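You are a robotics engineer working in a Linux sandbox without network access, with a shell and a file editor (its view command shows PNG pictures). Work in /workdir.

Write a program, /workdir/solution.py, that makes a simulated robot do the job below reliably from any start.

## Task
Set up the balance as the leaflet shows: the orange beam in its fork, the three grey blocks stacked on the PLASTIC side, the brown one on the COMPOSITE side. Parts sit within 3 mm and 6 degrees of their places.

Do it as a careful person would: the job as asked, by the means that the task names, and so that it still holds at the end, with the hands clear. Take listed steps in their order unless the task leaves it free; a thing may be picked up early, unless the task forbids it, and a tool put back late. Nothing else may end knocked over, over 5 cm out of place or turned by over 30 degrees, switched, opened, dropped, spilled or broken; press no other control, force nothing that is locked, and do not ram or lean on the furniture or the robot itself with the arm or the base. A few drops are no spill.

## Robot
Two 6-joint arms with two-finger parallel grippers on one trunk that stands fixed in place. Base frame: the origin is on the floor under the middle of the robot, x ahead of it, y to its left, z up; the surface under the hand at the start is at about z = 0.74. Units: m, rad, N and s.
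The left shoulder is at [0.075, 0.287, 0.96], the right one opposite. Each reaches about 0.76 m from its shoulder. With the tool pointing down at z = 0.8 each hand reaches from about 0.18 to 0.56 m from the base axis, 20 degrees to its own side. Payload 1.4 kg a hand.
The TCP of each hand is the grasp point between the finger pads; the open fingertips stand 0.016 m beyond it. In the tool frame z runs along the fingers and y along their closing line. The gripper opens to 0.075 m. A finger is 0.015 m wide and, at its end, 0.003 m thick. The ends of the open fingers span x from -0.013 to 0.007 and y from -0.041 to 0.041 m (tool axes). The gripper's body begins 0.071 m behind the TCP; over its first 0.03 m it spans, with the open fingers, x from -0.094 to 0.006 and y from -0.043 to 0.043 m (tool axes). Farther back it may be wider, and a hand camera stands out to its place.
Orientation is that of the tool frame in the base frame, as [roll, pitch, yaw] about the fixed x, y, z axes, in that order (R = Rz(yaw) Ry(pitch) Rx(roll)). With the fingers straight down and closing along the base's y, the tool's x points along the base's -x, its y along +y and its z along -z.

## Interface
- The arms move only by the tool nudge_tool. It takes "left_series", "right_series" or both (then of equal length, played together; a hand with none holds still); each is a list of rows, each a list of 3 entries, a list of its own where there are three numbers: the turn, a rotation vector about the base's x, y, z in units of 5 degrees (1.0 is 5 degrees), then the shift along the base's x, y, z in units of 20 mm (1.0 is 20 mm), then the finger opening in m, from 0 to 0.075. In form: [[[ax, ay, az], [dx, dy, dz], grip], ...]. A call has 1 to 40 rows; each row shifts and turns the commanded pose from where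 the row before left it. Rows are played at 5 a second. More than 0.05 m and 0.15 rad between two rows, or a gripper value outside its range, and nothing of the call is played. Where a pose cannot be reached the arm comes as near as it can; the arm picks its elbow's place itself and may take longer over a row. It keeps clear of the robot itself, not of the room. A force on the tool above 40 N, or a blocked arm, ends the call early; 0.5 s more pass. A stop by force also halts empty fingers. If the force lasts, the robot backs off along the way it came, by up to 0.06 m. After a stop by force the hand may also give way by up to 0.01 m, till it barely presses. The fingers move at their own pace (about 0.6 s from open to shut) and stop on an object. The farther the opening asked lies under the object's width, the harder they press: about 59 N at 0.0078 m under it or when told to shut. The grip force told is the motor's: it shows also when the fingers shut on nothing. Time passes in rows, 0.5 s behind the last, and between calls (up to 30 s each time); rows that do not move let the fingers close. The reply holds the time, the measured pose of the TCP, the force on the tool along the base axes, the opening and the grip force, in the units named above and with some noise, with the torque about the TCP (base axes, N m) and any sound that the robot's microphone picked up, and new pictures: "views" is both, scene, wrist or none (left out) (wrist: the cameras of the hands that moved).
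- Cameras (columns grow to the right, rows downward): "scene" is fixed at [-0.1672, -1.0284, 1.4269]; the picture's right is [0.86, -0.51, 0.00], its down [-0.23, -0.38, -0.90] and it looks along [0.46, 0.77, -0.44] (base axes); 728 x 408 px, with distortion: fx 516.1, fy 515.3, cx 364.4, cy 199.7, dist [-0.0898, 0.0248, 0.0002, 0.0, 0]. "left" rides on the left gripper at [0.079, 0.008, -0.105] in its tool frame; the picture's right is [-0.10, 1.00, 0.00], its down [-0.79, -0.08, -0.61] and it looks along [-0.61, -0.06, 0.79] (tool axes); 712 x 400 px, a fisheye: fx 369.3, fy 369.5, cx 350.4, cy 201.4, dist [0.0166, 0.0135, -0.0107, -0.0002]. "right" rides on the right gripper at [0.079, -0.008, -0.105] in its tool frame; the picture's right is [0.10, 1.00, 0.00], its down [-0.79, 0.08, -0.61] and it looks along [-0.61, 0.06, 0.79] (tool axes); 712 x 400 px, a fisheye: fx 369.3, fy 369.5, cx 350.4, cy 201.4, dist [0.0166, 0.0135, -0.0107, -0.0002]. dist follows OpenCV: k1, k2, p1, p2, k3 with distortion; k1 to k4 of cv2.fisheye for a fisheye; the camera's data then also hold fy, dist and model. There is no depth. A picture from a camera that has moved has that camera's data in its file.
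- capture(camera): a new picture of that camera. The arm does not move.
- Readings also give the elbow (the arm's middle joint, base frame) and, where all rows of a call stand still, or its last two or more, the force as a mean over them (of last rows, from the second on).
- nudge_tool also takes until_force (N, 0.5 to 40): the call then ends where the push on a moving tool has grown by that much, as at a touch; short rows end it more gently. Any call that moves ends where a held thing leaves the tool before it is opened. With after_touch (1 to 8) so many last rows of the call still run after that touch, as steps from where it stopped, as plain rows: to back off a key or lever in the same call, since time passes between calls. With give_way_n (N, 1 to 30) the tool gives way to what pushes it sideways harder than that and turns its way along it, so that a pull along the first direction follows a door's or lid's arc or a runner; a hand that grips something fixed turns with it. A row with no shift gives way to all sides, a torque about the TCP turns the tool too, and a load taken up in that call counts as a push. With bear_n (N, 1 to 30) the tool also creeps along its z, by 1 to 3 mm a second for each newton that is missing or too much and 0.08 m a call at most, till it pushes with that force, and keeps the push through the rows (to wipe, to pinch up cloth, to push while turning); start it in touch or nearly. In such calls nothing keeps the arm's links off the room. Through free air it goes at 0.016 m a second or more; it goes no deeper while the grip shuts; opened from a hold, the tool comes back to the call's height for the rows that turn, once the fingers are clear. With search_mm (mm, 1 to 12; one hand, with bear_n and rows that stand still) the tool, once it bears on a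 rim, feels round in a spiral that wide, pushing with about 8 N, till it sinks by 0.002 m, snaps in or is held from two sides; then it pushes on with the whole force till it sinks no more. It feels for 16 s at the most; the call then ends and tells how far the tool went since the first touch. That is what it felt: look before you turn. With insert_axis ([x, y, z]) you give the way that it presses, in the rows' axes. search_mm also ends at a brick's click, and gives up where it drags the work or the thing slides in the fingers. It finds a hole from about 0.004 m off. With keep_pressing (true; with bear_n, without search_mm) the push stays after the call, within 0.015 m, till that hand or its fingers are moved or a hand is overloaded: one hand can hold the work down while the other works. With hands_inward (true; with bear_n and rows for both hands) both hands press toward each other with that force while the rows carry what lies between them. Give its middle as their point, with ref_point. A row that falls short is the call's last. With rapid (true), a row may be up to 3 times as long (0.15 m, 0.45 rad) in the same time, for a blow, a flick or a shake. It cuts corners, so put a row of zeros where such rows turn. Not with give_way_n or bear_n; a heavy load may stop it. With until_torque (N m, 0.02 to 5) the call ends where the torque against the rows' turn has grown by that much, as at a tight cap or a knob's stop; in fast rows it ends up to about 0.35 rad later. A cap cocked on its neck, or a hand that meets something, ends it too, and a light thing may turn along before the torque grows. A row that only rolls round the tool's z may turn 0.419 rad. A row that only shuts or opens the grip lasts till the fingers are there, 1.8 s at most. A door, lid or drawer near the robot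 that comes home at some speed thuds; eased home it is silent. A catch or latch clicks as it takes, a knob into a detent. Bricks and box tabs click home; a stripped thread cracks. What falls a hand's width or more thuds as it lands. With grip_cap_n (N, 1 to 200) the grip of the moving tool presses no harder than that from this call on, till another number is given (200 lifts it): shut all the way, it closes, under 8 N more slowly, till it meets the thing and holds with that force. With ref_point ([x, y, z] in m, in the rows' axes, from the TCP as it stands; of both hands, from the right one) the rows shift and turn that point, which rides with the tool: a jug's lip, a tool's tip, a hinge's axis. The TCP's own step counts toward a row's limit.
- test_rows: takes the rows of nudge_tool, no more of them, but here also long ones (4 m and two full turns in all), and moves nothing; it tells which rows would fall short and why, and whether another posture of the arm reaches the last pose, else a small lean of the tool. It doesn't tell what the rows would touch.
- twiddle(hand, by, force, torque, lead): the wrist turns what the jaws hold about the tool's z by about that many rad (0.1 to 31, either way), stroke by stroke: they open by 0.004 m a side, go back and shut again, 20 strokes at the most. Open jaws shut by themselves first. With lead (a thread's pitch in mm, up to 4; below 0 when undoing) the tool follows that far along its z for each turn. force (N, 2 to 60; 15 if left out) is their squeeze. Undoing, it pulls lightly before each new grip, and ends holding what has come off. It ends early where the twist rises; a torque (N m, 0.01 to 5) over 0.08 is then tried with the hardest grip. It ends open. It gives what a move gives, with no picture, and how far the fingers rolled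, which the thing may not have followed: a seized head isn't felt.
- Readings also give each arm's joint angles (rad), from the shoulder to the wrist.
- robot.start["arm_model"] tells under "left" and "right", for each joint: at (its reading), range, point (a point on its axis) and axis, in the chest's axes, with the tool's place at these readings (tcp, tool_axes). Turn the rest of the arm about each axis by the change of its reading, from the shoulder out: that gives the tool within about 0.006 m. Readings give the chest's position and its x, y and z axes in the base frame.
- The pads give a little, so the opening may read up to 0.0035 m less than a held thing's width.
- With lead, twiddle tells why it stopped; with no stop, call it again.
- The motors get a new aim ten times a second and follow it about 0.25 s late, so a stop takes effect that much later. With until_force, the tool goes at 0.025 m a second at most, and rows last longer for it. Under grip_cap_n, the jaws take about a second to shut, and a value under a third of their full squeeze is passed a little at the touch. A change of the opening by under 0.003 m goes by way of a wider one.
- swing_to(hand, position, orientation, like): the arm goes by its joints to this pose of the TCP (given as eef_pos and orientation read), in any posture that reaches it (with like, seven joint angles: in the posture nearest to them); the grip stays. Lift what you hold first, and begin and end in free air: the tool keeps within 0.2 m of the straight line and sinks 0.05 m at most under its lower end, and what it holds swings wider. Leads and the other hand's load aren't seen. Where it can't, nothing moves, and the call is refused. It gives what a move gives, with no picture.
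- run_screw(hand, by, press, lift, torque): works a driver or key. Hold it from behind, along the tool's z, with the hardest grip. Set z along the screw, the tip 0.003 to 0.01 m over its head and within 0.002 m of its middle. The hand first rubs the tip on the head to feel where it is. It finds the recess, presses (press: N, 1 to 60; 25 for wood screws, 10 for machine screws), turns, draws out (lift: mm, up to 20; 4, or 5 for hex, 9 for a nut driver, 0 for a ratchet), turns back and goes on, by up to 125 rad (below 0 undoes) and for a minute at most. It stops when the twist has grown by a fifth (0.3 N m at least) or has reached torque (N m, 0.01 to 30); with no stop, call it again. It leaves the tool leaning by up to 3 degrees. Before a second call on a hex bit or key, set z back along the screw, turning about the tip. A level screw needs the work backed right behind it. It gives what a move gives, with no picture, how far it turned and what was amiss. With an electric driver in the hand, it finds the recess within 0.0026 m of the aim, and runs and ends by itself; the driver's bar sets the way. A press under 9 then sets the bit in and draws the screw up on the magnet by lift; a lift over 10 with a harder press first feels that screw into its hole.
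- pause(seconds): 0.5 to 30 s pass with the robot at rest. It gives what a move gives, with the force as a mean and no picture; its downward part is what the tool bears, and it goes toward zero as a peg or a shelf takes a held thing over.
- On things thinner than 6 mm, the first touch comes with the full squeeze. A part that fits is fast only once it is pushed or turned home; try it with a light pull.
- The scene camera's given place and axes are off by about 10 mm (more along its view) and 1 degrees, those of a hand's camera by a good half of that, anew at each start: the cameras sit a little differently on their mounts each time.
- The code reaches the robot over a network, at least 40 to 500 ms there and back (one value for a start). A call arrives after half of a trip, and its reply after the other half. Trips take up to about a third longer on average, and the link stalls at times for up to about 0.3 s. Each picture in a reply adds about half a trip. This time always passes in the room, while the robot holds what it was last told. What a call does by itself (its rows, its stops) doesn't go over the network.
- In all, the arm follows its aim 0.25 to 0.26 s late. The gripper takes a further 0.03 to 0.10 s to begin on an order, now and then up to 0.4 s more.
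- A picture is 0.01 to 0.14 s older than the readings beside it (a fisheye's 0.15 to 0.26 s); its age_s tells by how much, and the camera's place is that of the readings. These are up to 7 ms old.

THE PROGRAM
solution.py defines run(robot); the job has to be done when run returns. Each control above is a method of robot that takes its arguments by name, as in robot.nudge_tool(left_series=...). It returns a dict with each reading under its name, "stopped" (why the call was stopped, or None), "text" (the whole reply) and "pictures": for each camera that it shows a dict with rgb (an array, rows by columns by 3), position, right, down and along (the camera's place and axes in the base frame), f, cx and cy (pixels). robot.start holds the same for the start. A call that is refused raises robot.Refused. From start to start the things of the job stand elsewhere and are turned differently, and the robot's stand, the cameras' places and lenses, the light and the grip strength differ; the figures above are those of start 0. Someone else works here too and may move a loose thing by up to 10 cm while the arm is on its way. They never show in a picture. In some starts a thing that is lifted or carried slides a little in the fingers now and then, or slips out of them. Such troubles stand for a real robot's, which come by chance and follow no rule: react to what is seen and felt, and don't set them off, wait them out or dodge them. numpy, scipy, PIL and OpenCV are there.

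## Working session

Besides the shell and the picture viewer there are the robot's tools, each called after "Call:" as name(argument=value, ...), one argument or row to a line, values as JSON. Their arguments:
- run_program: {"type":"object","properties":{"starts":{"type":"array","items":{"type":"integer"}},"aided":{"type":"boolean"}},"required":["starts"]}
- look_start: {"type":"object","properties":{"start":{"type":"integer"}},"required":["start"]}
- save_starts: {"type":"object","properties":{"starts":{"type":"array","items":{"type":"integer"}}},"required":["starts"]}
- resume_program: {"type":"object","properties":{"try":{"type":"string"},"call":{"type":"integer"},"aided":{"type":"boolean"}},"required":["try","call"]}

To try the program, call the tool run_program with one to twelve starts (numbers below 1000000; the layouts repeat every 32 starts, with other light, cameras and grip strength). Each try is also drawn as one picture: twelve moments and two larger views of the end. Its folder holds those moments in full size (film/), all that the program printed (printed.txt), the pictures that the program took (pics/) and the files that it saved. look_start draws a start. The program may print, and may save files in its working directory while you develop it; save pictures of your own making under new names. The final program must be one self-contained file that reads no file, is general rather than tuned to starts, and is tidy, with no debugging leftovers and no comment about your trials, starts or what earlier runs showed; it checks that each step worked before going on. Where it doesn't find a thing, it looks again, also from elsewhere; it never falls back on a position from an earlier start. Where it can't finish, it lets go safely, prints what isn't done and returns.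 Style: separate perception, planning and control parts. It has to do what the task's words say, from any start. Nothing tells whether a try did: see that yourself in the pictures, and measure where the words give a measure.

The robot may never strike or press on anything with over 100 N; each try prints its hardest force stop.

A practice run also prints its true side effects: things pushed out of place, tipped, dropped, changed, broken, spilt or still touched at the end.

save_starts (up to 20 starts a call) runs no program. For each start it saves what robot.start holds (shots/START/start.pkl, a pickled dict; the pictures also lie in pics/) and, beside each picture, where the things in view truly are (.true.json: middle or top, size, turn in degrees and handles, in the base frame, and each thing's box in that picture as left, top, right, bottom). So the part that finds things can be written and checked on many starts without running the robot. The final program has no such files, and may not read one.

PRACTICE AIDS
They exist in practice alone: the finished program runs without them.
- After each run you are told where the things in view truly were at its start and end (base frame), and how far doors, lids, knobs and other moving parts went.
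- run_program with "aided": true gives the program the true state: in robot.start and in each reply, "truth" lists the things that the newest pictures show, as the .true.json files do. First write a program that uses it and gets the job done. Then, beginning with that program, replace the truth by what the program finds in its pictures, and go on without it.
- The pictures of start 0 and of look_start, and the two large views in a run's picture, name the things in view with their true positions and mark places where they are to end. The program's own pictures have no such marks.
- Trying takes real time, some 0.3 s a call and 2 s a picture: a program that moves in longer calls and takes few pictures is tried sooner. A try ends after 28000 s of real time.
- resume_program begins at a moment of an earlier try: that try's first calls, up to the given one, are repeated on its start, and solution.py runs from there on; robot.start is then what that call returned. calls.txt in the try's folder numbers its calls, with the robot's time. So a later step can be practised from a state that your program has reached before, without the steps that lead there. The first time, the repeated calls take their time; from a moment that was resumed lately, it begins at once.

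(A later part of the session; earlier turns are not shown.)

```bash
cd /workdir && wc -l src/* && cat build.sh && cat src/a_* src/b_* src/c_*
```

```text
  214 src/a_geometry.py
   66 src/b_shapes.py
  173 src/c_camera.py
  111 src/d_search.py
  125 src/e_arm.py
  223 src/f_scene.py
  290 src/g_plan.py
  162 src/h_hand.py
  307 src/i_job.py
 1671 total
#!/bin/bash
cd /workdir; cat src/*.py > solution.py
if [ "$1" != final ]; then cat dev/hook.py >> solution.py; fi
for f in "${@:2}"; do cat $f >> solution.py; done
python -m py_compile solution.py && wc -l solution.py
"""Sets up the balance: the beam in its fork, the brown block on the COMPOSITE tray, three grey ones on the PLASTIC tray."""
import collections
import functools
import itertools

import cv2
import numpy as np
from scipy.linalg import block_diag
from scipy.spatial import ConvexHull
from scipy.spatial.transform import Rotation

# ======================================================================================================================
# Geometry. Poses are 4 x 4 matrices in metres; shapes are written down in millimetres.
# ======================================================================================================================

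MM = 1e-3
DEG = np.pi / 180


def turn(vector):
    return cv2.Rodrigues(np.asarray(vector, float))[0]


def turn_vector(matrix):
    return Rotation.from_matrix(matrix[:3, :3]).as_rotvec()


def pose(position=(0, 0, 0), rotation=None):
    result = np.eye(4)
    result[:3, 3] = position
    if rotation is not None:
        result[:3, :3] = rotation
    return result


def raised(p, height):
    return shifted(p, (0, 0, height))


def flat_pose(x, y, z, yaw):
    return pose((x, y, z), turn((0, 0, yaw)))


def inverse(p):
    return pose(-p[:3, :3].T @ p[:3, 3], p[:3, :3].T)


def apply(p, points):
    """The points (rows) moved by one pose, or by each of many."""
    return points @ np.swapaxes(p[..., :3, :3], -1, -2) + p[..., None, :3, 3]


def shifted(p, offset):
    return pose(p[:3, 3] + offset, p[:3, :3])


def stepped(p, step):
    """The pose shifted and turned along its own axes."""
    return p @ pose(step[:3], turn(step[3:]))


def twist_between(start, end):
    """The inverse of stepped."""
    change = inverse(start) @ end
    return np.r_[change[:3, 3], turn_vector(change)]


def blend(start, end, share):
    return stepped(start, share * twist_between(start, end))


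def yaw_of(p):
    return np.arctan2(p[1, 0], p[0, 0])


def distance(a, b):
    return np.linalg.norm(a[:3, 3] - b[:3, 3])


def unit(vectors):
    return vectors / (np.linalg.norm(vectors, axis=-1, keepdims=True) + 1e-12)


def wrapped(angles):
    return (angles + np.pi) % (2 * np.pi) - np.pi


def tool_pose(position, heading=0.0, lean=0.0):
    """The fingers point down, then lean toward the heading; the camera trails behind them."""
    return pose(position, turn((0, 0, heading)) @ turn((0, -lean, 0)) @ np.diag([-1.0, 1.0, -1.0]))


def carried_over(covariance, frame):
    """A pose's covariance as it is for another frame that rides along with it."""
    slopes = np.array([twist_between(frame, stepped(np.eye(4), 1e-5 * step) @ frame) for step in np.eye(6)]).T / 1e-5
    return slopes @ covariance @ slopes.T


def twist(shift_mm, turn_deg=0):
    return np.r_[np.broadcast_to(shift_mm, 3) * MM, np.broadcast_to(turn_deg, 3) * DEG]


def spread(shift_mm, turn_deg):
    """The covariance of a pose, from its standard deviations along and about its own axes."""
    return np.diag(twist(shift_mm, turn_deg) ** 2)


class Solid:
    """A convex solid between two polygons. `look` tells how its edges show in a picture, None if they are not used."""

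    def __init__(self, lower, upper, look, rounding=0.0):
        n = len(lower)
        self.look, self.rounding = look, rounding * MM
        self.corners = np.vstack([lower, upper]) * MM
        faces = [[i, (i + 1) % n, (i + 1) % n + n, i + n] for i in range(n)] + [list(range(n)), list(range(n, 2 * n))]
        normals, offsets = [], []
        for face in faces:
            ring = self.corners[face]
            normal = unit(np.cross(ring, np.roll(ring, 1, 0)).sum(0))
            normal *= np.sign(normal @ (ring.mean(0) - self.corners.mean(0)))
            normals.append(normal)
            offsets.append(normal @ ring.mean(0))
        self.normals, self.offsets = np.array(normals), np.array(offsets)
        self.edges = [edge for i in range(n) for j in [(i + 1) % n]
                      for edge in ((i, j, i, n), (i + n, j + n, i, n + 1), (j, j + n, i, j))]

    def gap(self, points):
        """How far the points lie outside (below zero: inside)."""
        return (points @ self.normals.T - self.offsets).max(1)

    def hides(self, eye, points, margin):
        """Whether the solid, grown by the margin, cuts the lines from the eye to the points."""
        rate = (points - eye) @ self.normals.T
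        share = (self.offsets + margin - self.normals @ eye) / np.where(rate == 0, 1e-12, rate)
        return np.where(rate < 0, share, 0).max(1) < np.minimum(np.where(rate < 0, 1, share).min(1), 1)


def prism(polygon, axis, low, high, look=None, rounding=0.0):
    return Solid(*(np.insert(np.array(polygon, float), axis, level, 1) for level in (low, high)), look, rounding)


def rectangle(xs, ys):
    return [(xs[0], ys[0]), (xs[1], ys[0]), (xs[1], ys[1]), (xs[0], ys[1])]


def box(xs, ys, zs, look=None, rounding=0.0):
    return prism(rectangle(xs, ys), 2, *zs, look, rounding)


def circle(x, y, radius):
    return [(x + radius * np.cos(a), y + radius * np.sin(a)) for a in np.arange(10) * np.pi / 5]


class Shape:
    """Solids, with points spaced along the outer edges of their union."""

    def __init__(self, solids, spacing=2.5):
        self.solids = solids
        rows = []
        for solid in solids:
            for i, j, a, b in solid.edges:
                span = solid.corners[j] - solid.corners[i]
                count = max(1, int(np.linalg.norm(span) / MM / spacing))
                rows += [(solid.corners[i] + span * (k + 0.5) / count, unit(span), solid.normals[a], solid.normals[b],
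                          solid.look or "", solid.rounding) for k in range(count)]
        points, along, face_a, face_b, look, rounding = (np.array(column) for column in zip(*rows))
        outer = np.all([self.gap(points + 0.1 * MM * way) > 0
                        for way in (face_a + face_b, face_a - face_b, face_b - face_a)], 0)
        self.points, self.along, self.face_a, self.face_b, self.look, self.rounding = (
            column[outer] for column in (points, along, face_a, face_b, look, rounding))
        self.corners = np.vstack([solid.corners for solid in solids])
        self.low, self.high = self.corners.min(0), self.corners.max(0)
        self.probes = np.vstack([self.corners, self.points[::3], *(solid.corners.mean(0) for solid in solids)])

    def on_table(self, x, y, yaw):
        return flat_pose(x, y, TABLE - self.low[2], yaw)

    def gap(self, points):
        return np.min([solid.gap(points) for solid in self.solids], 0)

    def clearance(self, other, poses, enough=0.03):
        """The least gap to another shape over its poses in this shape's frame, counted up to `enough`."""
        least = enough
        for fixed, moved, frames in ((self, other, poses), (other, self, np.linalg.inv(poses))):
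            points = apply(frames, moved.probes).reshape(-1, 3)
            near = ((points > fixed.low - enough) & (points < fixed.high + enough)).all(1)
            least = fixed.gap(points[near]).min(initial=least)
        return least

    def hides(self, eye, points, margin, look=None):
        hidden = np.zeros(len(points), bool)
        for solid in self.solids:
            if look in (None, solid.look):
                hidden |= solid.hides(eye, points, margin)
        return hidden


class Body:
    """A shape at a pose that is given in its parent's frame, or with no parent in the room's."""

    def __init__(self, shape, local, parent=None, name=""):
        self.shape, self.local, self.parent, self.name = shape, local, parent, name
        self.lost = False  # a picture has shown that it is no longer there

    @property
    def pose(self):
        return self.parent.pose @ self.local if self.parent else self.local

    @property
    def lineage(self):
        return [self] + (self.parent.lineage if self.parent else [])

    def attach(self, parent):
        self.local, self.parent = inverse(parent.pose) @ self.pose if parent else self.pose, parent


# ======================================================================================================================
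# The shapes of the parts and of a hand
# ======================================================================================================================

TABLE = 0.74                          # height of the table top
BLOCK_SIZE = np.array([90, 45, 20])
TRAY_ARM = 125                        # from the beam's pin to the middle of a tray
TRAY_FLOOR, TRAY_RIM = -68, -61       # heights from the pin's axis
TRAY_PLAY = 1.2                       # of a block to either side, between a tray's walls
SEAT_HEIGHT = 98                      # of the seated pin's axis over the table
FULL_TILT = 4                         # degrees, of the beam when a tray rests on its bumper
FULL_OPENING = 75 * MM


def block_shape():
    return Shape([box(*np.outer(BLOCK_SIZE, (-0.5, 0.5)), "plain", 2)])


def beam_shape():
    """x runs along the beam and y along its pin; the origin is the middle of the pin."""
    solids = [box((-86.5, 86.5), (-5, 5), (-11, 11), "orange", 1.2), prism(circle(0, 0, 4), 1, -21, 21)]
    for end in (1, -1):
        solids += [box((end * 74.5, end * 86.5), (-5, 5), (TRAY_FLOOR, -11), "orange", 1.2),
                   box((end * 74.5, end * 98.5), (-12, 12), (-72, TRAY_FLOOR), "orange", 0.7),
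                   box((end * 98.5, end * 151.5), (-49, 49), (-72, TRAY_RIM), "orange", 0.8)]
    return Shape(solids)


def stand_shape():
    """x runs from PLASTIC to COMPOSITE and the labels lie at -y; the origin is on the table under the fork."""
    solids = [box((-160, 160), (-55, 55), (3.4, 11), "dark", 2.1), box((-160, 160), (-55, 55), (0, 3.5))]
    for side in (1, -1):
        solids += [prism([(-26, 11), (26, 11), (14, 94), (-14, 94)], 1, side * 8, side * 16, "plain", 0.45),
                   prism(circle(side * TRAY_ARM, 0, 8.1), 2, 11, 16.3, "dark"),
                   box((side * 33, side * 95), (-51, -35), (11.15, 11.35), "white")]
        solids += [prism([(way * x, z) for x, z in ((4.4, 94), (14, 94), (14, 112), (9.2, 112), (4.4, 101.5))],
                         1, side * 8, side * 16, "plain", 0.45) for way in (1, -1)]
    return Shape(solids)


def leaflet_shape():
    """A card that leans back toward +y; the origin is the middle of its lower edge."""
    return Shape([prism([(0, 0), (153, 264.5), (154, 264), (1, 0)], 0, -210, 210, "page")], spacing=8)


@functools.lru_cache(16)
def hand_shape(opening_mm):
    """The gripper in its tool frame, with the fingers so far apart."""
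    sections = [(16, -3.5, 5.5, 0, 3), (-9.75, -28.6, 4.9, 0.7, 7.9), (-35, -55.1, 5.1, 3.3, 18.2), (-52, -65, 5.6, 0, 24.6)]
    solids = [box((-85, 6), (-43, 43), (-90, -69))]
    for side in (1, -1):
        rings = [[(x, side * (opening_mm / 2 + y), z) for x, y in rectangle((front, back), (inner, outer))]
                 for z, front, back, inner, outer in sections]
        solids += [Solid(lower, upper, "dark") for lower, upper in zip(rings, rings[1:])]
        solids.append(box((-94, 7), (side * opening_mm / 2, side * (opening_mm / 2 + 25)), (-69, -52)))
    return Shape(solids)


FINGERTIP = np.array([5.5, 0, 16]) * MM  # the corner that is lowest when the tool leans
WRIST = Shape([box((-86, -2), (-42, 42), (-280, -90)), box((-2, 72), (-20, 20), (-135, -100)),
               box((72, 118), (-30, 30), (-140, -90))], spacing=5)  # with the camera and its bracket
BLOCK, BEAM, STAND, LEAFLET = block_shape(), beam_shape(), stand_shape(), leaflet_shape()
WEIGHTS = {"beam": 1.2, "brown": 0.6, "grey": 0.2}  # N
CENTRES = {BEAM: np.array([[0, 0, -45 * MM]]), BLOCK: np.zeros((1, 3))}  # of mass


# ======================================================================================================================
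# Perception: fitting the known shapes to the edges in a hand camera's picture
# ======================================================================================================================

NEUTRAL = 160  # the level to which the table's colour is brought in all three channels


class View:
    """A fisheye picture with its lens model, taken by a camera that is a Body fixed to a hand."""

    def __init__(self, picture, camera):
        self.camera = camera
        self.focal = np.array([picture["f"], picture["fy"]])
        self.centre = np.array([picture["cx"], picture["cy"]])
        self.lens = np.array(picture["dist"])
        self.rgb = cv2.GaussianBlur(picture["rgb"].astype(np.float32), (0, 0), 0.7)
        self.size = np.array(self.rgb.shape[1::-1])
        sample = self.rgb[::4, ::4].reshape(-1, 3) + 1
        bright = sample[sample[:, 1] >= 0.6 * np.percentile(sample[:, 1], 90)]
        blueness = bright[:, 2] / bright[:, 0]
        self.rgb *= NEUTRAL / np.median(bright[blueness >= np.percentile(blueness, 60)], 0)
        spots = np.random.default_rng(0).uniform(0, self.size, (500, 2))
        grain = self.rises(spots, np.tile((1.0, 0.0), (500, 1)), np.full(500, "plain"), 2)[1]
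        self.faintest = max(0.7, 3.5 * np.percentile(grain, 35))

    def project(self, points):
        """The pixels of points in the camera's frame."""
        radius = np.hypot(points[..., 0], points[..., 1]) + 1e-12
        angle = np.arctan2(radius, points[..., 2])
        square = np.minimum(angle ** 2, 2.0)
        bent = angle * (1 + square * np.polyval(self.lens[::-1], square))
        return points[..., :2] * (bent / radius)[..., None] * self.focal + self.centre

    def frame_of(self, body):
        return inverse(self.camera.pose) @ body.pose

    def contains(self, pixels, border=4):
        return ((pixels > border) & (pixels < self.size - 1 - border)).all(-1)

    def colours(self, pixels):
        pixels = pixels.astype(np.float32)
        return cv2.remap(self.rgb, pixels[..., 0], pixels[..., 1], cv2.INTER_LINEAR, borderMode=cv2.BORDER_REPLICATE)

    def rises(self, pixels, normals, looks, reach):
        """Offsets (px) along each outward normal, how much the picture there looks like such an edge, and its contrast."""
        offsets = np.arange(-reach - 1, reach + 1.01, 0.5)
        line = pixels[:, None] + offsets[None, :, None] * normals[:, None]
        profile = np.mean([self.colours(line + k * normals[:, None, ::-1] * (-1, 1)) for k in (-3, -1.5, 0, 1.5, 3)], 0)
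        red, green, blue = np.moveaxis(profile, 2, 0)
        channels = np.array([profile.mean(2), red - blue, (red - green) / (red + green + 20)])
        shade, warmth, orange = (channels[..., 3:] - channels[..., :-3]) / 1.5
        rise = np.hypot(shade, 1.5 * warmth)
        by_look = {"orange": rise * (orange < -0.008), "dark": shade, "white": -shade, "page": warmth - shade}
        rise = np.select([looks[:, None] == look for look in by_look], list(by_look.values()), rise)
        return (offsets[3:] + offsets[:-3]) / 2, rise, shade / (channels[0, :, 3:] + channels[0, :, :-3] + 1)

    def edges(self, pixels, normals, looks, reach):
        """The offsets (px) of the strongest edges along each normal, and how much each counts."""
        offsets, rise, contrast = self.rises(pixels, normals, looks, reach)
        middle = rise[:, 1:-1]
        peaks = middle * ((middle > rise[:, :-2]) & (middle >= rise[:, 2:]) & (middle > self.faintest))
        best = np.argsort(-peaks, 1)[:, :2 + reach // 5]
        before, top, after = (np.take_along_axis(rise, best + k, 1) for k in range(3))
        found = offsets[best + 1] + 0.25 * np.clip((before - after) / np.minimum(before - 2 * top + after, -1e-6), -1, 1)
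        found += np.take_along_axis(contrast, best + 1, 1)  # a blurred edge shows shifted toward its dark side
        return found, np.sqrt(np.clip(np.take_along_axis(peaks, best, 1) / 8, 0, 1))

    def unhidden(self, body, points, bodies):
        """Which of these points on the body lie in the picture with nothing before them."""
        shown = self.contains(self.project(apply(self.frame_of(body), points)))
        for other in bodies:
            if other is not body and shown.any():
                margin = 1.0 * MM if self.camera.parent in other.lineage else -0.2 * MM
                shown[shown] = ~other.shape.hides(inverse(self.frame_of(other))[:3, 3],
                                                  apply(inverse(other.pose) @ body.pose, points[shown]), margin)
        return shown


def visible_edges(view, body, bodies):
    """The body's edge points that the picture should show: their numbers, places, pixels and outward directions, and how
    vague (m) each is; a rounded edge between two faces may show anywhere on its rounding."""
    shape, at = body.shape, view.frame_of(body)
    eye = inverse(at)[:3, 3]
    sight = unit(eye - shape.points)
    facing = np.array([(sight * shape.face_a).sum(1), (sight * shape.face_b).sum(1)])
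    outline = facing.min(0) < 0
    crease = (facing.min(0) > 0.12) & (shape.look == "plain")
    index = np.flatnonzero((shape.look != "") & (facing.max(0) > 0) & (outline | crease)
                           & (np.abs((sight * shape.along).sum(1)) < 0.97))
    index = index[view.unhidden(body, shape.points[index], bodies)]
    index = index[~shape.hides(eye, shape.points[index], -0.1 * MM)]
    points = shape.points[index]
    outward = unit(np.cross(shape.along[index], sight[index]))
    diagonal = (shape.face_a + shape.face_b)[index]
    outward *= np.sign((outward * diagonal).sum(1))[:, None]
    against_itself = shape.hides(eye, eye + 3 * (points + 1.0 * MM * outward - eye), 0, look="orange")
    points = points + shape.rounding[index, None] * (np.where(outline[index, None], outward, unit(diagonal)) - diagonal)
    index, points, outward = index[~against_itself], points[~against_itself], outward[~against_itself]
    vagueness = 0.15 * MM + 0.4 * shape.rounding[index] * crease[index]
    pixels = view.project(apply(at, points))
    tangent = unit(view.project(apply(at, points + 0.1 * MM * shape.along[index])) - pixels)
    normal = tangent[:, ::-1] * (-1, 1)
    normal *= np.sign((normal * (view.project(apply(at, points + 0.1 * MM * outward)) - pixels)).sum(1))[:, None]
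    return index, points, pixels, normal, vagueness


class Fit:
    """Moves the bodies that have a prior (a local pose and its covariance) till the targets' edges lie on the picture's.

    With `guesses`, it first tries that many random draws from the priors and goes on from the best.
    seen: how many edge points of each target are in view; match: the share of them that lie on an edge of the picture.
    """

    SEARCH, REFINE = (24, (6, 6, 4, 4, 2.5, 2.5, 1.5, 1.5, 1, 1)), (4, (1.5, 1, 0.7, 0.7))  # reach and tolerances (px)

    def __init__(self, view, targets, bodies, priors, guesses=0):
        self.view, self.targets, self.bodies, self.priors = view, targets, bodies, priors
        self.slots = {body: slice(6 * k, 6 * k + 6) for k, body in enumerate(priors)}
        self.stiffness = block_diag(*[np.linalg.inv(covariance) for _, covariance in priors.values()])
        if guesses:
            self._round(*self.SEARCH, guesses)
        for _ in range(2):
            self._round(*self.REFINE, 0)
        self.poses = {body: body.local for body in priors}

    def _linearised(self, body, reach):
        """For each edge point: its shift (px) by each free pose, how vague it is (px), and the edges found near it."""
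        view = self.view
        index, points, pixels, normals, vagueness = visible_edges(view, body, self.bodies)
        placed = apply(view.frame_of(body), points)
        pull = np.stack([((view.project(placed + 1e-5 * axis) - pixels) * normals).sum(1) / 1e-5 for axis in np.eye(3)], 1)
        slopes = np.zeros((len(points), len(self.stiffness)))
        for node, slot in self.slots.items():
            frame = view.frame_of(node)
            own = pull @ frame[:3, :3]
            sign = (node in body.lineage) - (node in view.camera.lineage)
            slopes[:, slot] = sign * np.c_[own, np.cross(apply(inverse(frame), placed), own)]
        edges = view.edges(pixels, normals, body.shape.look[index], reach) if len(points) else np.zeros((2, 0, 2 + reach // 5))
        return slopes, vagueness * np.linalg.norm(pull, axis=1), *edges

    def _round(self, reach, tolerances, guesses):
        parts = [self._linearised(body, reach) for body in self.targets]
        slopes, vagueness, found, weights = (np.concatenate(column) for column in zip(*parts))
        squares = np.einsum("ni,nj->nij", slopes, slopes).reshape(len(slopes), self.stiffness.size)
        strayed = np.concatenate([twist_between(mean, body.local) for body, (mean, _) in self.priors.items()])
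        draws = np.random.default_rng(0).multivariate_normal(-strayed, np.linalg.inv(self.stiffness), guesses)
        steps = np.vstack([0 * strayed, draws])
        finest = np.where(np.arange(len(steps)) % 2, 9, 2)[:, None]
        for tolerance in tolerances:
            scale = np.hypot(np.minimum(tolerance, finest), vagueness)
            miss = np.float32(found - (steps @ slopes.T)[..., None])
            near = np.float32(weights) * np.exp(np.float32(-0.5 / scale ** 2)[..., None] * miss ** 2)
            trust = 1 / (near.sum(2) + 0.3) / scale ** 2
            hessian = self.stiffness + ((trust * near.sum(2)) @ squares).reshape(-1, *self.stiffness.shape)
            gradient = (trust * (near * miss).sum(2)) @ slopes - (steps + strayed) @ self.stiffness
            steps = steps + np.linalg.solve(hessian, gradient[..., None])[..., 0]
        merits = np.sqrt(near.max(2)).sum(1) - np.einsum("ki,ij,kj->k", steps + strayed, self.stiffness, steps + strayed)
        best = merits.argmax()
        for body, slot in self.slots.items():
            body.local = stepped(body.local, steps[best, slot])
        self.covariance = {body: np.linalg.inv(hessian[best])[slot, slot] for body, slot in self.slots.items()}
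        hits = ((weights > 0) & (np.abs(miss[best]) < 0.8 + 2 * vagueness[:, None])).any(1)
        self.seen = {body: len(part[0]) for body, part in zip(self.targets, parts)}
        self.match = {body: part.sum() / max(len(part), 1)
                      for body, part in zip(self.targets, np.split(hits, np.cumsum(list(self.seen.values()))))}
        self.merit = hits.sum() - 0.4 * len(hits)


def set_poses(poses):
    for body, local in poses.items():
        body.local = local
```

```bash
cd /workdir && cat src/d_* src/e_* src/f_*
```

```text
# ======================================================================================================================
# Perception: searching a picture for things that lie on the table
# ======================================================================================================================

def patch(xs, ys):
    """Points (m) that fill a rectangle or a line given in mm."""
    xs, ys = (np.linspace(a, b, int(abs(b - a)) + 1) for a, b in (xs, ys))
    return np.stack(np.meshgrid(xs, ys), -1).reshape(-1, 2) * MM


def mirrored(*patches):
    return np.vstack([points * (x, y) for points in patches for x in (1, -1) for y in (1, -1)])


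# What each thing shows when seen from above: (cue, height over the table in mm, points, weight).
MARKS = {
    BLOCK: [("edge along x", 20, mirrored(patch((0, 40), (22.5, 22.5))), 0.5),
            ("edge along y", 20, mirrored(patch((45, 45), (0, 18))), 0.5),
            ("edge", 20, mirrored(patch((0, 36), (0, 14))), -0.7)],
    BEAM: [("orange", 8, mirrored(patch((102, 148), (0, 45))), 0.7),
           ("orange", 76, mirrored(patch((0, 80), (0, 4))), 0.3),
           ("orange", 8, mirrored(patch((160, 170), (0, 60)), patch((100, 160), (58, 68))), -0.4)],
    STAND: [("navy", 10, mirrored(patch((0, 155), (0, 50))), 1.0),
            ("navy", 10, mirrored(patch((0, 190), (65, 85)), patch((170, 190), (0, 65))), -0.7)],
    LEAFLET: [("edge along x", 0, patch((-205, 205), (0, 0)), 0.4)]
    + [("edge along y", height, np.vstack([patch((x, x), (0.58 * height - 5, 0.58 * height + 5)) for x in (-210, 210)]), 0.15)
       for height in (15, 45, 75, 105)],
}


class TopView:
    """The picture as it would lie on level planes over the table, without what the known bodies hide."""

    CELL = 2.5 * MM
    XS, YS = np.arange(0.15, 0.98, CELL), np.arange(-0.8, 0.85, CELL)

    def __init__(self, view, bodies):
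        self.view = view
        self.free = np.ones(view.rgb.shape[:2], np.float32)
        for body in bodies:
            for solid in body.shape.solids:
                dense = np.vstack([np.linspace(solid.corners[i], solid.corners[j], 6) for i, j, _, _ in solid.edges])
                placed = apply(view.frame_of(body), dense)
                if (placed[:, 2] > 0).any():
                    hull = cv2.convexHull(view.project(placed[placed[:, 2] > 0]).astype(np.int32))
                    cv2.fillConvexPoly(self.free, hull, 0)
        self.free = cv2.erode(self.free, np.ones((7, 7)))
        self.layer = functools.cache(self._layer)

    def _layer(self, height):
        grid = np.stack(np.meshgrid(self.XS, self.YS, [TABLE + height * MM], indexing="ij"), -1)[:, :, 0]
        pixels = self.view.project(apply(inverse(self.view.camera.pose), grid)).astype(np.float32)
        valid = cv2.erode(cv2.remap(self.free, pixels, None, cv2.INTER_NEAREST), np.ones((3, 3)))
        rgb = self.view.colours(pixels) + 5
        shade = np.log(rgb.mean(2))
        return rgb, valid, [cv2.Sobel(shade, -1, 1 - axis, axis, scale=1 / 8) for axis in (1, 0)]

    def bare_table(self):
        """The points of the table's plane that show its colour."""
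        rgb, valid, _ = self.layer(0)
        shade = np.log(rgb / NEUTRAL)
        i, j = np.nonzero((valid > 0) & (np.abs(shade).max(2) < 0.35) & (np.ptp(shade, axis=2) < 0.13))
        return np.c_[self.XS[i], self.YS[j], np.full(len(i), TABLE)]

    def cue(self, name, height, yaw):
        rgb, valid, (slope_x, slope_y) = self.layer(height)
        red, green, blue = np.moveaxis(rgb, 2, 0)
        if name == "orange":
            return valid * np.clip(((red - green) / (red + green) - 0.2) / 0.1, -0.3, 1)
        if name == "navy":
            return valid * np.clip(np.minimum(blue / red - 1.1, 0.6 - green / NEUTRAL) / 0.12, -0.3, 1)
        if name == "edge":
            return valid * np.clip(np.hypot(slope_x, slope_y) / 0.03 - 0.3, 0, 1)
        across = yaw + (np.pi / 2 if name == "edge along x" else 0)
        slope = np.abs(slope_x * np.float32(np.cos(across)) + slope_y * np.float32(np.sin(across)))
        return valid * cv2.dilate(np.clip((slope - 0.5 * np.hypot(slope_x, slope_y)) / 0.012, 0, 1), np.ones((2, 2)))

    def candidates(self, shape, yaws, count, least=0.35):
        """The poses on the table at which the shape's marks fit best."""
        scores = []
        for yaw in yaws:
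            score = 0
            for name, height, points, weight in MARKS[shape]:
                cells = np.round(points @ turn((0, 0, yaw))[:2, :2].T / self.CELL).astype(int)
                half = np.abs(cells).max()
                kernel = np.zeros((2 * half + 1, 2 * half + 1), np.float32)
                np.add.at(kernel, tuple((cells + half).T), weight / len(points))
                score = score + cv2.filter2D(self.cue(name, height, yaw), -1, kernel, borderType=cv2.BORDER_CONSTANT)
            scores.append(score)
        best, found = np.max(scores, 0), []
        while len(found) < count and best.max() > least:
            i, j = np.unravel_index(best.argmax(), best.shape)
            found.append(shape.on_table(self.XS[i], self.YS[j], yaws[np.argmax([score[i, j] for score in scores])]))
            cv2.circle(best, (int(j), int(i)), 6, -1, -1)
        return found


def block_colour(view, block, bodies):
    """"grey" or "brown" by the block's upper face, None where that is not plainly one of them."""
    points = np.insert(mirrored(patch((0, 36), (0, 15)))[::23], 2, block.shape.high[2], 1)
    points = points[view.unhidden(block, points, bodies)]
    if len(points) < 20:
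        return None
    colours = view.colours(view.project(apply(view.frame_of(block), points))[None])[0]
    red, green, blue = np.median(colours, 0)
    if np.percentile(np.abs(colours[:, 1] - green), 90) > 0.12 * green or green < 0.25 * NEUTRAL:
        return None
    warmth = (red - blue) / (red + blue)
    return "grey" if abs(warmth) < 0.1 else "brown" if 0.17 < warmth < 0.45 else None


# ======================================================================================================================
# Kinematics: where the joints put the tool, and where it truly is
# ======================================================================================================================

JOINTS = [0, 1, 3, 4, 5, 6]  # the entries of a reading that belong to real joints


class Arm:
    """The kinematics of one arm. Its methods take many postures or poses at once."""

    def __init__(self, start, side):
        model = start["arm_model"][side]
        chest = pose(start["chest position"], np.array(start["chest axes"]).T)
        self.rest, self.range = np.array(model["at"])[JOINTS], np.array(model["range"])[JOINTS]
        self.points = apply(chest, np.array(model["point"])[JOINTS])
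        self.axes = unit(np.array(model["axis"])[JOINTS] @ chest[:3, :3].T)
        self.tool = chest @ pose(model["tcp"], Rotation.from_matrix(np.array(model["tool_axes"]).T).as_matrix())
        wrist = self.points[5] + self.axes[5] * (self.axes[5] @ (self.points[4] - self.points[5]))
        self.wrist = apply(inverse(self.tool), wrist)[0]
        links = np.diff([*self.points[:4], wrist], axis=0)
        self.links = np.linalg.norm(np.cross(links, self.axes[1]), axis=1)
        self.links[0] = np.hypot(*links[0, :2])
        self.rest_angles = self._angles(self.tool[None])[0]
        nudged = self._angles(self.chain(self.rest + 0.01 * np.eye(6))[0])
        self.angles_per_joint = np.round(wrapped(nudged - self.rest_angles) / 0.01)

    def chain(self, joints):
        """The tool's poses, and the points and axes of the joints."""
        frames = np.tile(np.eye(4), (len(joints), 1, 1))
        points, axes = [], []
        for point, axis, angle in zip(self.points, self.axes, (joints - self.rest).T):
            points.append(frames[:, :3, :3] @ point + frames[:, :3, 3])
            axes.append(frames[:, :3, :3] @ axis)
            step = np.tile(np.eye(4), (len(joints), 1, 1))
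            step[:, :3, :3] = Rotation.from_rotvec(np.outer(angle, axis)).as_matrix()
            step[:, :3, 3] = point - step[:, :3, :3] @ point
            frames = frames @ step
        return frames @ self.tool, np.stack(points, 1), np.stack(axes, 1)

    def _angles(self, tools):
        """The arm's heading, the angles of its three links in their plane, and the tool's swing and roll."""
        wrist = tools[:, :3, :3] @ self.wrist + tools[:, :3, 3] - (*self.points[0, :2], self.points[1, 2])
        outward = unit(wrist * (1, 1, 0))
        across = np.cross((0, 0, 1), outward)
        fingers = tools[:, :3, 2]
        last = np.angle((fingers * outward).sum(1) + 1j * fingers[:, 2])
        shoulder, upper, fore, short = self.links
        span = (wrist * outward).sum(1) - shoulder + 1j * wrist[:, 2] - short * np.exp(1j * last)
        cosine = (upper ** 2 + np.abs(span) ** 2 - fore ** 2) / (2 * upper * np.abs(span))
        first = np.angle(span) + np.arccos(np.clip(cosine, -1, 1))
        second = np.angle(span - upper * np.exp(1j * first))
        swing = np.arcsin(np.clip((fingers * across).sum(1), -1, 1))
        roll = np.arctan2((tools[:, :3, 0] * across).sum(1), (tools[:, :3, 1] * across).sum(1))
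        return np.c_[np.arctan2(outward[:, 1], outward[:, 0]), first, second - first, last - second, swing, roll]

    def solve(self, tools):
        """The joints for the poses; where one is too far away, the arm is stretched toward it."""
        return self.rest + wrapped(self._angles(np.asarray(tools)) - self.rest_angles) @ np.linalg.inv(self.angles_per_joint)

    def room(self, joints):
        """How far (rad) each posture is from a joint's limit or a straight elbow; below zero it is out of reach."""
        bend = -(self.rest_angles + (joints - self.rest) @ self.angles_per_joint)[:, 2]
        return np.c_[joints - self.range[:, 0], self.range[:, 1] - joints, bend - 0.35].min(1)

    def load(self, joints):
        """The torque (N m) that the arm's own weight puts on each joint."""
        tools, points, axes = self.chain(joints)
        weights = ((1, points[:, 1:3].mean(1), 13), (2, points[:, 2:4].mean(1), 10), (3, points[:, 4], 4),
                   (5, apply(tools, np.array([[-0.04, 0, -0.1]]))[:, 0], 7))
        return sum((np.cross(centres[:, None] - points, (0, 0, -newtons)) * axes).sum(2) * (np.arange(6) <= last_joint)
                   for last_joint, centres, newtons in weights)


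class Calibration:
    """What the pictures have taught about the difference between an arm's reading and its tool's true pose."""

    # The likely sizes of the errors: joint offsets, the joints' give under load, the tool's mounting, the arm's place.
    SIZES = np.r_[np.array([3, 2, 2, 2, 2, 2]) * DEG, 0, 0.003, 0.003, 0.01, 0.01, 0.01, twist(3, 1.5), 0.03, 0.03]
    UNEXPLAINED = spread(1.5, 0.35)

    def __init__(self, arm):
        self.arm = arm
        self.errors, self.covariance = np.zeros(len(self.SIZES)), np.diag(self.SIZES ** 2)
        self.remainder = np.zeros(6)  # what the errors left unexplained in the last picture
        self.begun = False

    def _strayed(self, reading, errors):
        joints = self.arm.solve([reading])
        tools = self.arm.chain(joints + errors[:, :6] + errors[:, 6:12] * self.arm.load(joints))[0]
        return [shifted(stepped(tool, error[12:18]), (*error[18:], 0)) for tool, error in zip(tools, errors)]

    def tool(self, reading):
        return stepped(self._strayed(reading, self.errors[None])[0], self.remainder)

    def joints(self, tools):
        """The joint readings at which the tool truly has these poses."""
        mounting = stepped(stepped(np.eye(4), self.errors[12:18]), self.remainder)
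        joints = self.arm.solve(pose((*-self.errors[18:], 0)) @ np.asarray(tools) @ inverse(mounting))
        return joints - self.errors[:6] - self.errors[6:12] * self.arm.load(joints)

    def readings(self, tools):
        return self.arm.chain(self.joints(tools))[0]

    def room(self, tools):
        return self.arm.room(self.joints(tools))

    def _linearised(self, reading):
        tool, *nudged = self._strayed(reading, self.errors + 1e-5 * np.eye(len(self.errors) + 1, len(self.errors), -1))
        slopes = np.array([twist_between(tool, other) for other in nudged]).T / 1e-5
        return tool, slopes, slopes @ self.covariance @ slopes.T + self.UNEXPLAINED

    def prior(self, reading):
        tool, _, covariance = self._linearised(reading)
        return tool, covariance

    def learn(self, reading, seen, seen_covariance):
        """Takes in the tool's pose as a fit that began with the prior has found it."""
        tool, slopes, covariance = self._linearised(reading)
        gain = self.covariance @ slopes.T @ np.linalg.inv(covariance)
        self.errors = self.errors + gain @ twist_between(tool, seen)
        self.covariance = self.covariance - gain @ (covariance - seen_covariance) @ gain.T
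        self.remainder = twist_between(self._strayed(reading, self.errors[None])[0], seen)
        self.begun = True


# ======================================================================================================================
# Perception: the state of the job, kept up to date from picture to picture
# ======================================================================================================================

SHAPES = {"stand": STAND, "leaflet": LEAFLET, "beam": BEAM, "brown": BLOCK, "grey": BLOCK}
WANTED = {"stand": 1, "leaflet": 1, "beam": 1, "brown": 1, "grey": 3}
SURE, FAIR = 0.8, 0.6  # shares of matched edge points


def seat(tilt=0.0):
    """The beam's place in the stand's frame; a tilt (degrees) above zero lowers the COMPOSITE tray."""
    return stepped(np.eye(4), twist((0, 0, SEAT_HEIGHT), (0, tilt, 0)))


def tray_place(end, level=0):
    """A block's place in the beam's frame, on the tray at this end (1 or -1) with so many blocks under it."""
    return flat_pose(end * TRAY_ARM * MM, 0, (TRAY_FLOOR + BLOCK_SIZE[2] * (level + 0.5)) * MM, np.pi / 2)


def lying_flat(local):
    """A block's pose in the beam's frame, brought flat onto the nearest level of a stack."""
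    level = max(0, round((local[2, 3] / MM - TRAY_FLOOR) / BLOCK_SIZE[2] - 0.5))
    return flat_pose(*local[:2, 3], tray_place(1, level)[2, 3], yaw_of(local))


def prior_of(thing, doubted=False):
    """Where the thing should be, given what bears it, and how far off it may well be; more so once it is doubted."""
    if thing.parent is None:
        return thing.shape.on_table(*thing.local[:2, 3], yaw_of(thing.local)), spread((6, 6, 0.1), (0.05, 0.05, 5))
    if thing.parent.shape is STAND:
        return seat(), spread((0.7, 2.5, 0.5), (0.5, 4, 1.9))
    if thing.parent.shape is BEAM:
        play = 4 if doubted else 0.7
        return lying_flat(thing.local), spread((play, play, 0.2), (0.2, 0.2, play))
    return thing.local, carried_over(spread((5, 1, 5), (1.5, 6, 1.5)) if doubted else spread(0.35, 0.35), thing.local)


def share_shown(view, thing, bodies):
    """The share of the thing that the picture should show, 0 if it is too far away to tell much."""
    if distance(view.camera.pose, thing.pose) > (0.6 if thing.shape is BLOCK else 0.85):
        return 0.0
    return view.unhidden(thing, thing.shape.points[::5], bodies).mean()


class Ground:
    """The rectangle of table that is known to be there: under the things found, and as far out as it was seen bare."""

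    CELL, MIDDLE = 0.01, 150

    def __init__(self, frame):
        self.frame = frame
        self.bare = np.zeros((2 * self.MIDDLE, 2 * self.MIDDLE), bool)
        self.box = np.full((2, 2), self.MIDDLE)

    @property
    def bounds(self):
        """The low and the high corner, in the ground's frame."""
        return (self.box - self.MIDDLE) * self.CELL

    def _cells(self, points):
        return np.round(apply(inverse(self.frame), points)[:, :2] / self.CELL).astype(int) + self.MIDDLE

    def add_thing(self, thing):
        cells = np.vstack([self.box, self._cells(apply(thing.pose, thing.shape.corners))])
        self.box = np.array([cells.min(0), cells.max(0)])

    def add_bare(self, points):
        self.bare[tuple(self._cells(points).T)] = True
        for axis, (end, way) in itertools.product((0, 1), enumerate((-1, 1))):
            strips = np.moveaxis(self.bare, axis, 0)[:, slice(*self.box[:, 1 - axis])].mean(1)
            while strips[self.box[end, axis] + way * np.arange(2, 7)].max() > 0.7:
                self.box[end, axis] += way

    def insets(self, points, widened_to=None):
        """How far the points lie inside the left, near, right and far side; these may be moved out to take in more points."""
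        corners = self.bounds if widened_to is None else np.vstack([self.bounds, apply(inverse(self.frame), widened_to)[:, :2]])
        flat = apply(inverse(self.frame), points)[..., :2]
        return np.concatenate([flat - corners.min(0), corners.max(0) - flat], -1)


class Scene:
    """The things found so far. Each one's parent is what bears it: the stand, the beam, a hand, or None for the table."""

    def __init__(self):
        self.things = []
        self.ground = None

    @property
    def present(self):
        return [thing for thing in self.things if not thing.lost]

    def named(self, name):
        return [thing for thing in self.present if thing.name == name]

    def one(self, name):
        return next(iter(self.named(name)), None)

    def load_of(self, hand):
        return next((thing for thing in self.present if thing.parent is hand.tool), None)

    def covered(self, thing):
        """Whether another block lies on this one, which then shows too little of itself to be measured."""
        return any(other.parent is thing.parent and other.shape is thing.shape is BLOCK
                   and np.linalg.norm(other.pose[:3, 3] - thing.pose[:3, 3] - (0, 0, BLOCK_SIZE[2] * MM)) < 12 * MM
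                   for other in self.present)

    def missing(self):
        return [name for name, count in WANTED.items() if len(self.named(name)) < count]

    def lose(self, thing):
        """Notes that the thing, and what it bore, is no longer where it was."""
        for other in [other for other in self.things if thing in other.lineage]:
            other.attach(None)
            other.lost = True

    @staticmethod
    def set_down(thing, bearer):
        """Notes that the thing, which hangs just over its bearer (None for the table), is let go."""
        thing.attach(bearer)
        x, y = thing.local[:2, 3]
        if bearer is None:
            thing.local = thing.shape.on_table(x, y, yaw_of(thing.local))
        elif thing.shape is BEAM:
            thing.local = flat_pose(0, y, SEAT_HEIGHT * MM, wrapped(2 * yaw_of(thing.local)) / 2)
        else:
            thing.local = lying_flat(thing.local)

    def observe(self, hand, surveying=False):
        """Takes a picture with this hand's camera; returns the things that it confirms."""
        view = hand.picture()
        if not hand.calibration.begun and not self._find_stand(view, hand):
            return []
        seen = self._track(view, hand)
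        stand = self.one("stand")
        if stand not in seen and share_shown(view, stand, self.present + [hand.tool]) > 0.6 and self._find_stand(view, hand):
            seen = self._track(view, hand)
        seen += self._discover(view, hand)
        if surveying:
            self.ground.add_bare(TopView(view, self.present + [hand.tool]).bare_table())
        return seen

    def _add(self, thing):
        """Takes in a thing that was found on the table, in place of a lost one of its kind."""
        lost = [other for other in self.things if other.lost and other.name == thing.name]
        if lost:
            self.things.remove(min(lost, key=lambda other: distance(other.pose, thing.pose)))
        self.things.append(thing)
        self.ground = self.ground or Ground(thing.pose)
        self.ground.add_thing(thing)

    def _find_stand(self, view, hand):
        """Searches for the stand, by which the hands' true poses are told."""
        for place in TopView(view, [hand.tool]).candidates(STAND, np.arange(0, 180, 10) * DEG, 1, 0.15):
            found, known, unfitted, fits = Body(STAND, place, name="stand"), self.one("stand"), hand.tool.local, []
            for x, yaw in itertools.product((0, -25, 25), (0, 180)):
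                found.local, hand.tool.local = stepped(place, twist((x, 0, 0), (0, 0, yaw))), unfitted
                priors = {hand.tool: hand.calibration.prior(hand.reading), found: (found.local, spread((12, 12, 0.1), (0.05, 0.05, 6)))}
                fits += [Fit(view, [found], [found, hand.tool], priors, 60) for _ in range(2)]
            fit = max(fits, key=lambda fit: fit.merit)
            set_poses(fit.poses)
            if fit.match[found] < SURE or fit.seen[found] < 350:
                hand.tool.local = unfitted
                return False
            if known is None:
                self._add(found)
            elif hand.calibration.begun and distance(known.pose, found.pose) > 0.02:
                known.local = found.local
            else:
                hand.tool.local = known.pose @ inverse(found.pose) @ hand.tool.local
            return True
        return False

    def _track(self, view, hand):
        """Refits the things in view and the hand's pose, and marks the loose things that are plainly gone."""
        bodies = self.present + [hand.tool]
        before = {body: body.local for body in bodies}
        priors = {thing: prior_of(thing) for thing in self.present if thing.shape not in (STAND, LEAFLET)}
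        priors[hand.tool] = hand.calibration.prior(hand.reading)
        targets = [thing for thing in self.present
                   if thing.shape is not LEAFLET and not self.covered(thing) and share_shown(view, thing, bodies) > 0.15]

        def fit_together(guesses):
            free = {body: prior for body, prior in priors.items() if body in targets or body is hand.tool}
            return Fit(view, targets, bodies, free, guesses)

        matches = fit_together(100).match if targets else {}
        for thing in sorted(targets, key=lambda thing: len(thing.lineage)):
            if thing in priors and (matches[thing] < SURE or thing.parent is None):
                thing.local = before[thing]
                priors[thing] = prior_of(thing, doubted=True)
                matches[thing] = Fit(view, [thing], bodies, {thing: priors[thing]}, 200).match[thing]
            if matches[thing] < FAIR:
                thing.local = before[thing]
                targets.remove(thing)
                thing.lost = thing in priors and thing.parent is None and share_shown(view, thing, bodies) > 0.6
        if all(hand.tool in thing.lineage for thing in targets):
            hand.tool.local = before[hand.tool]
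            return targets
        covariance = fit_together(0).covariance[hand.tool]
        hand.calibration.learn(hand.reading, hand.tool.local, covariance)
        return targets

    def _discover(self, view, hand):
        """Searches the table for the things that are missing."""
        found = []
        for shape, yaws, count in ((LEAFLET, np.arange(-110, -69, 4), 6), (BEAM, np.arange(0, 180, 6), 2),
                                   (BLOCK, np.arange(0, 180, 6), 10)):
            names = [name for name in self.missing() if SHAPES[name] is shape]
            if not names:
                continue
            for place in TopView(view, self.present + [hand.tool]).candidates(shape, yaws * DEG, count):
                thing = Body(shape, place)
                bodies = self.present + [hand.tool, thing]
                fit = Fit(view, [thing], bodies, {thing: prior_of(thing)}, 40)
                thing.name = block_colour(view, thing, bodies) if shape is BLOCK else names[0]
                if (fit.match[thing] > SURE and share_shown(view, thing, bodies) > 0.55 and thing.name in self.missing()
                        and all(other.shape.clearance(shape, inverse(other.pose) @ thing.pose) > -3 * MM
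                                for other in self.present)):
                    self._add(thing)
                    found.append(thing)
        return found
```

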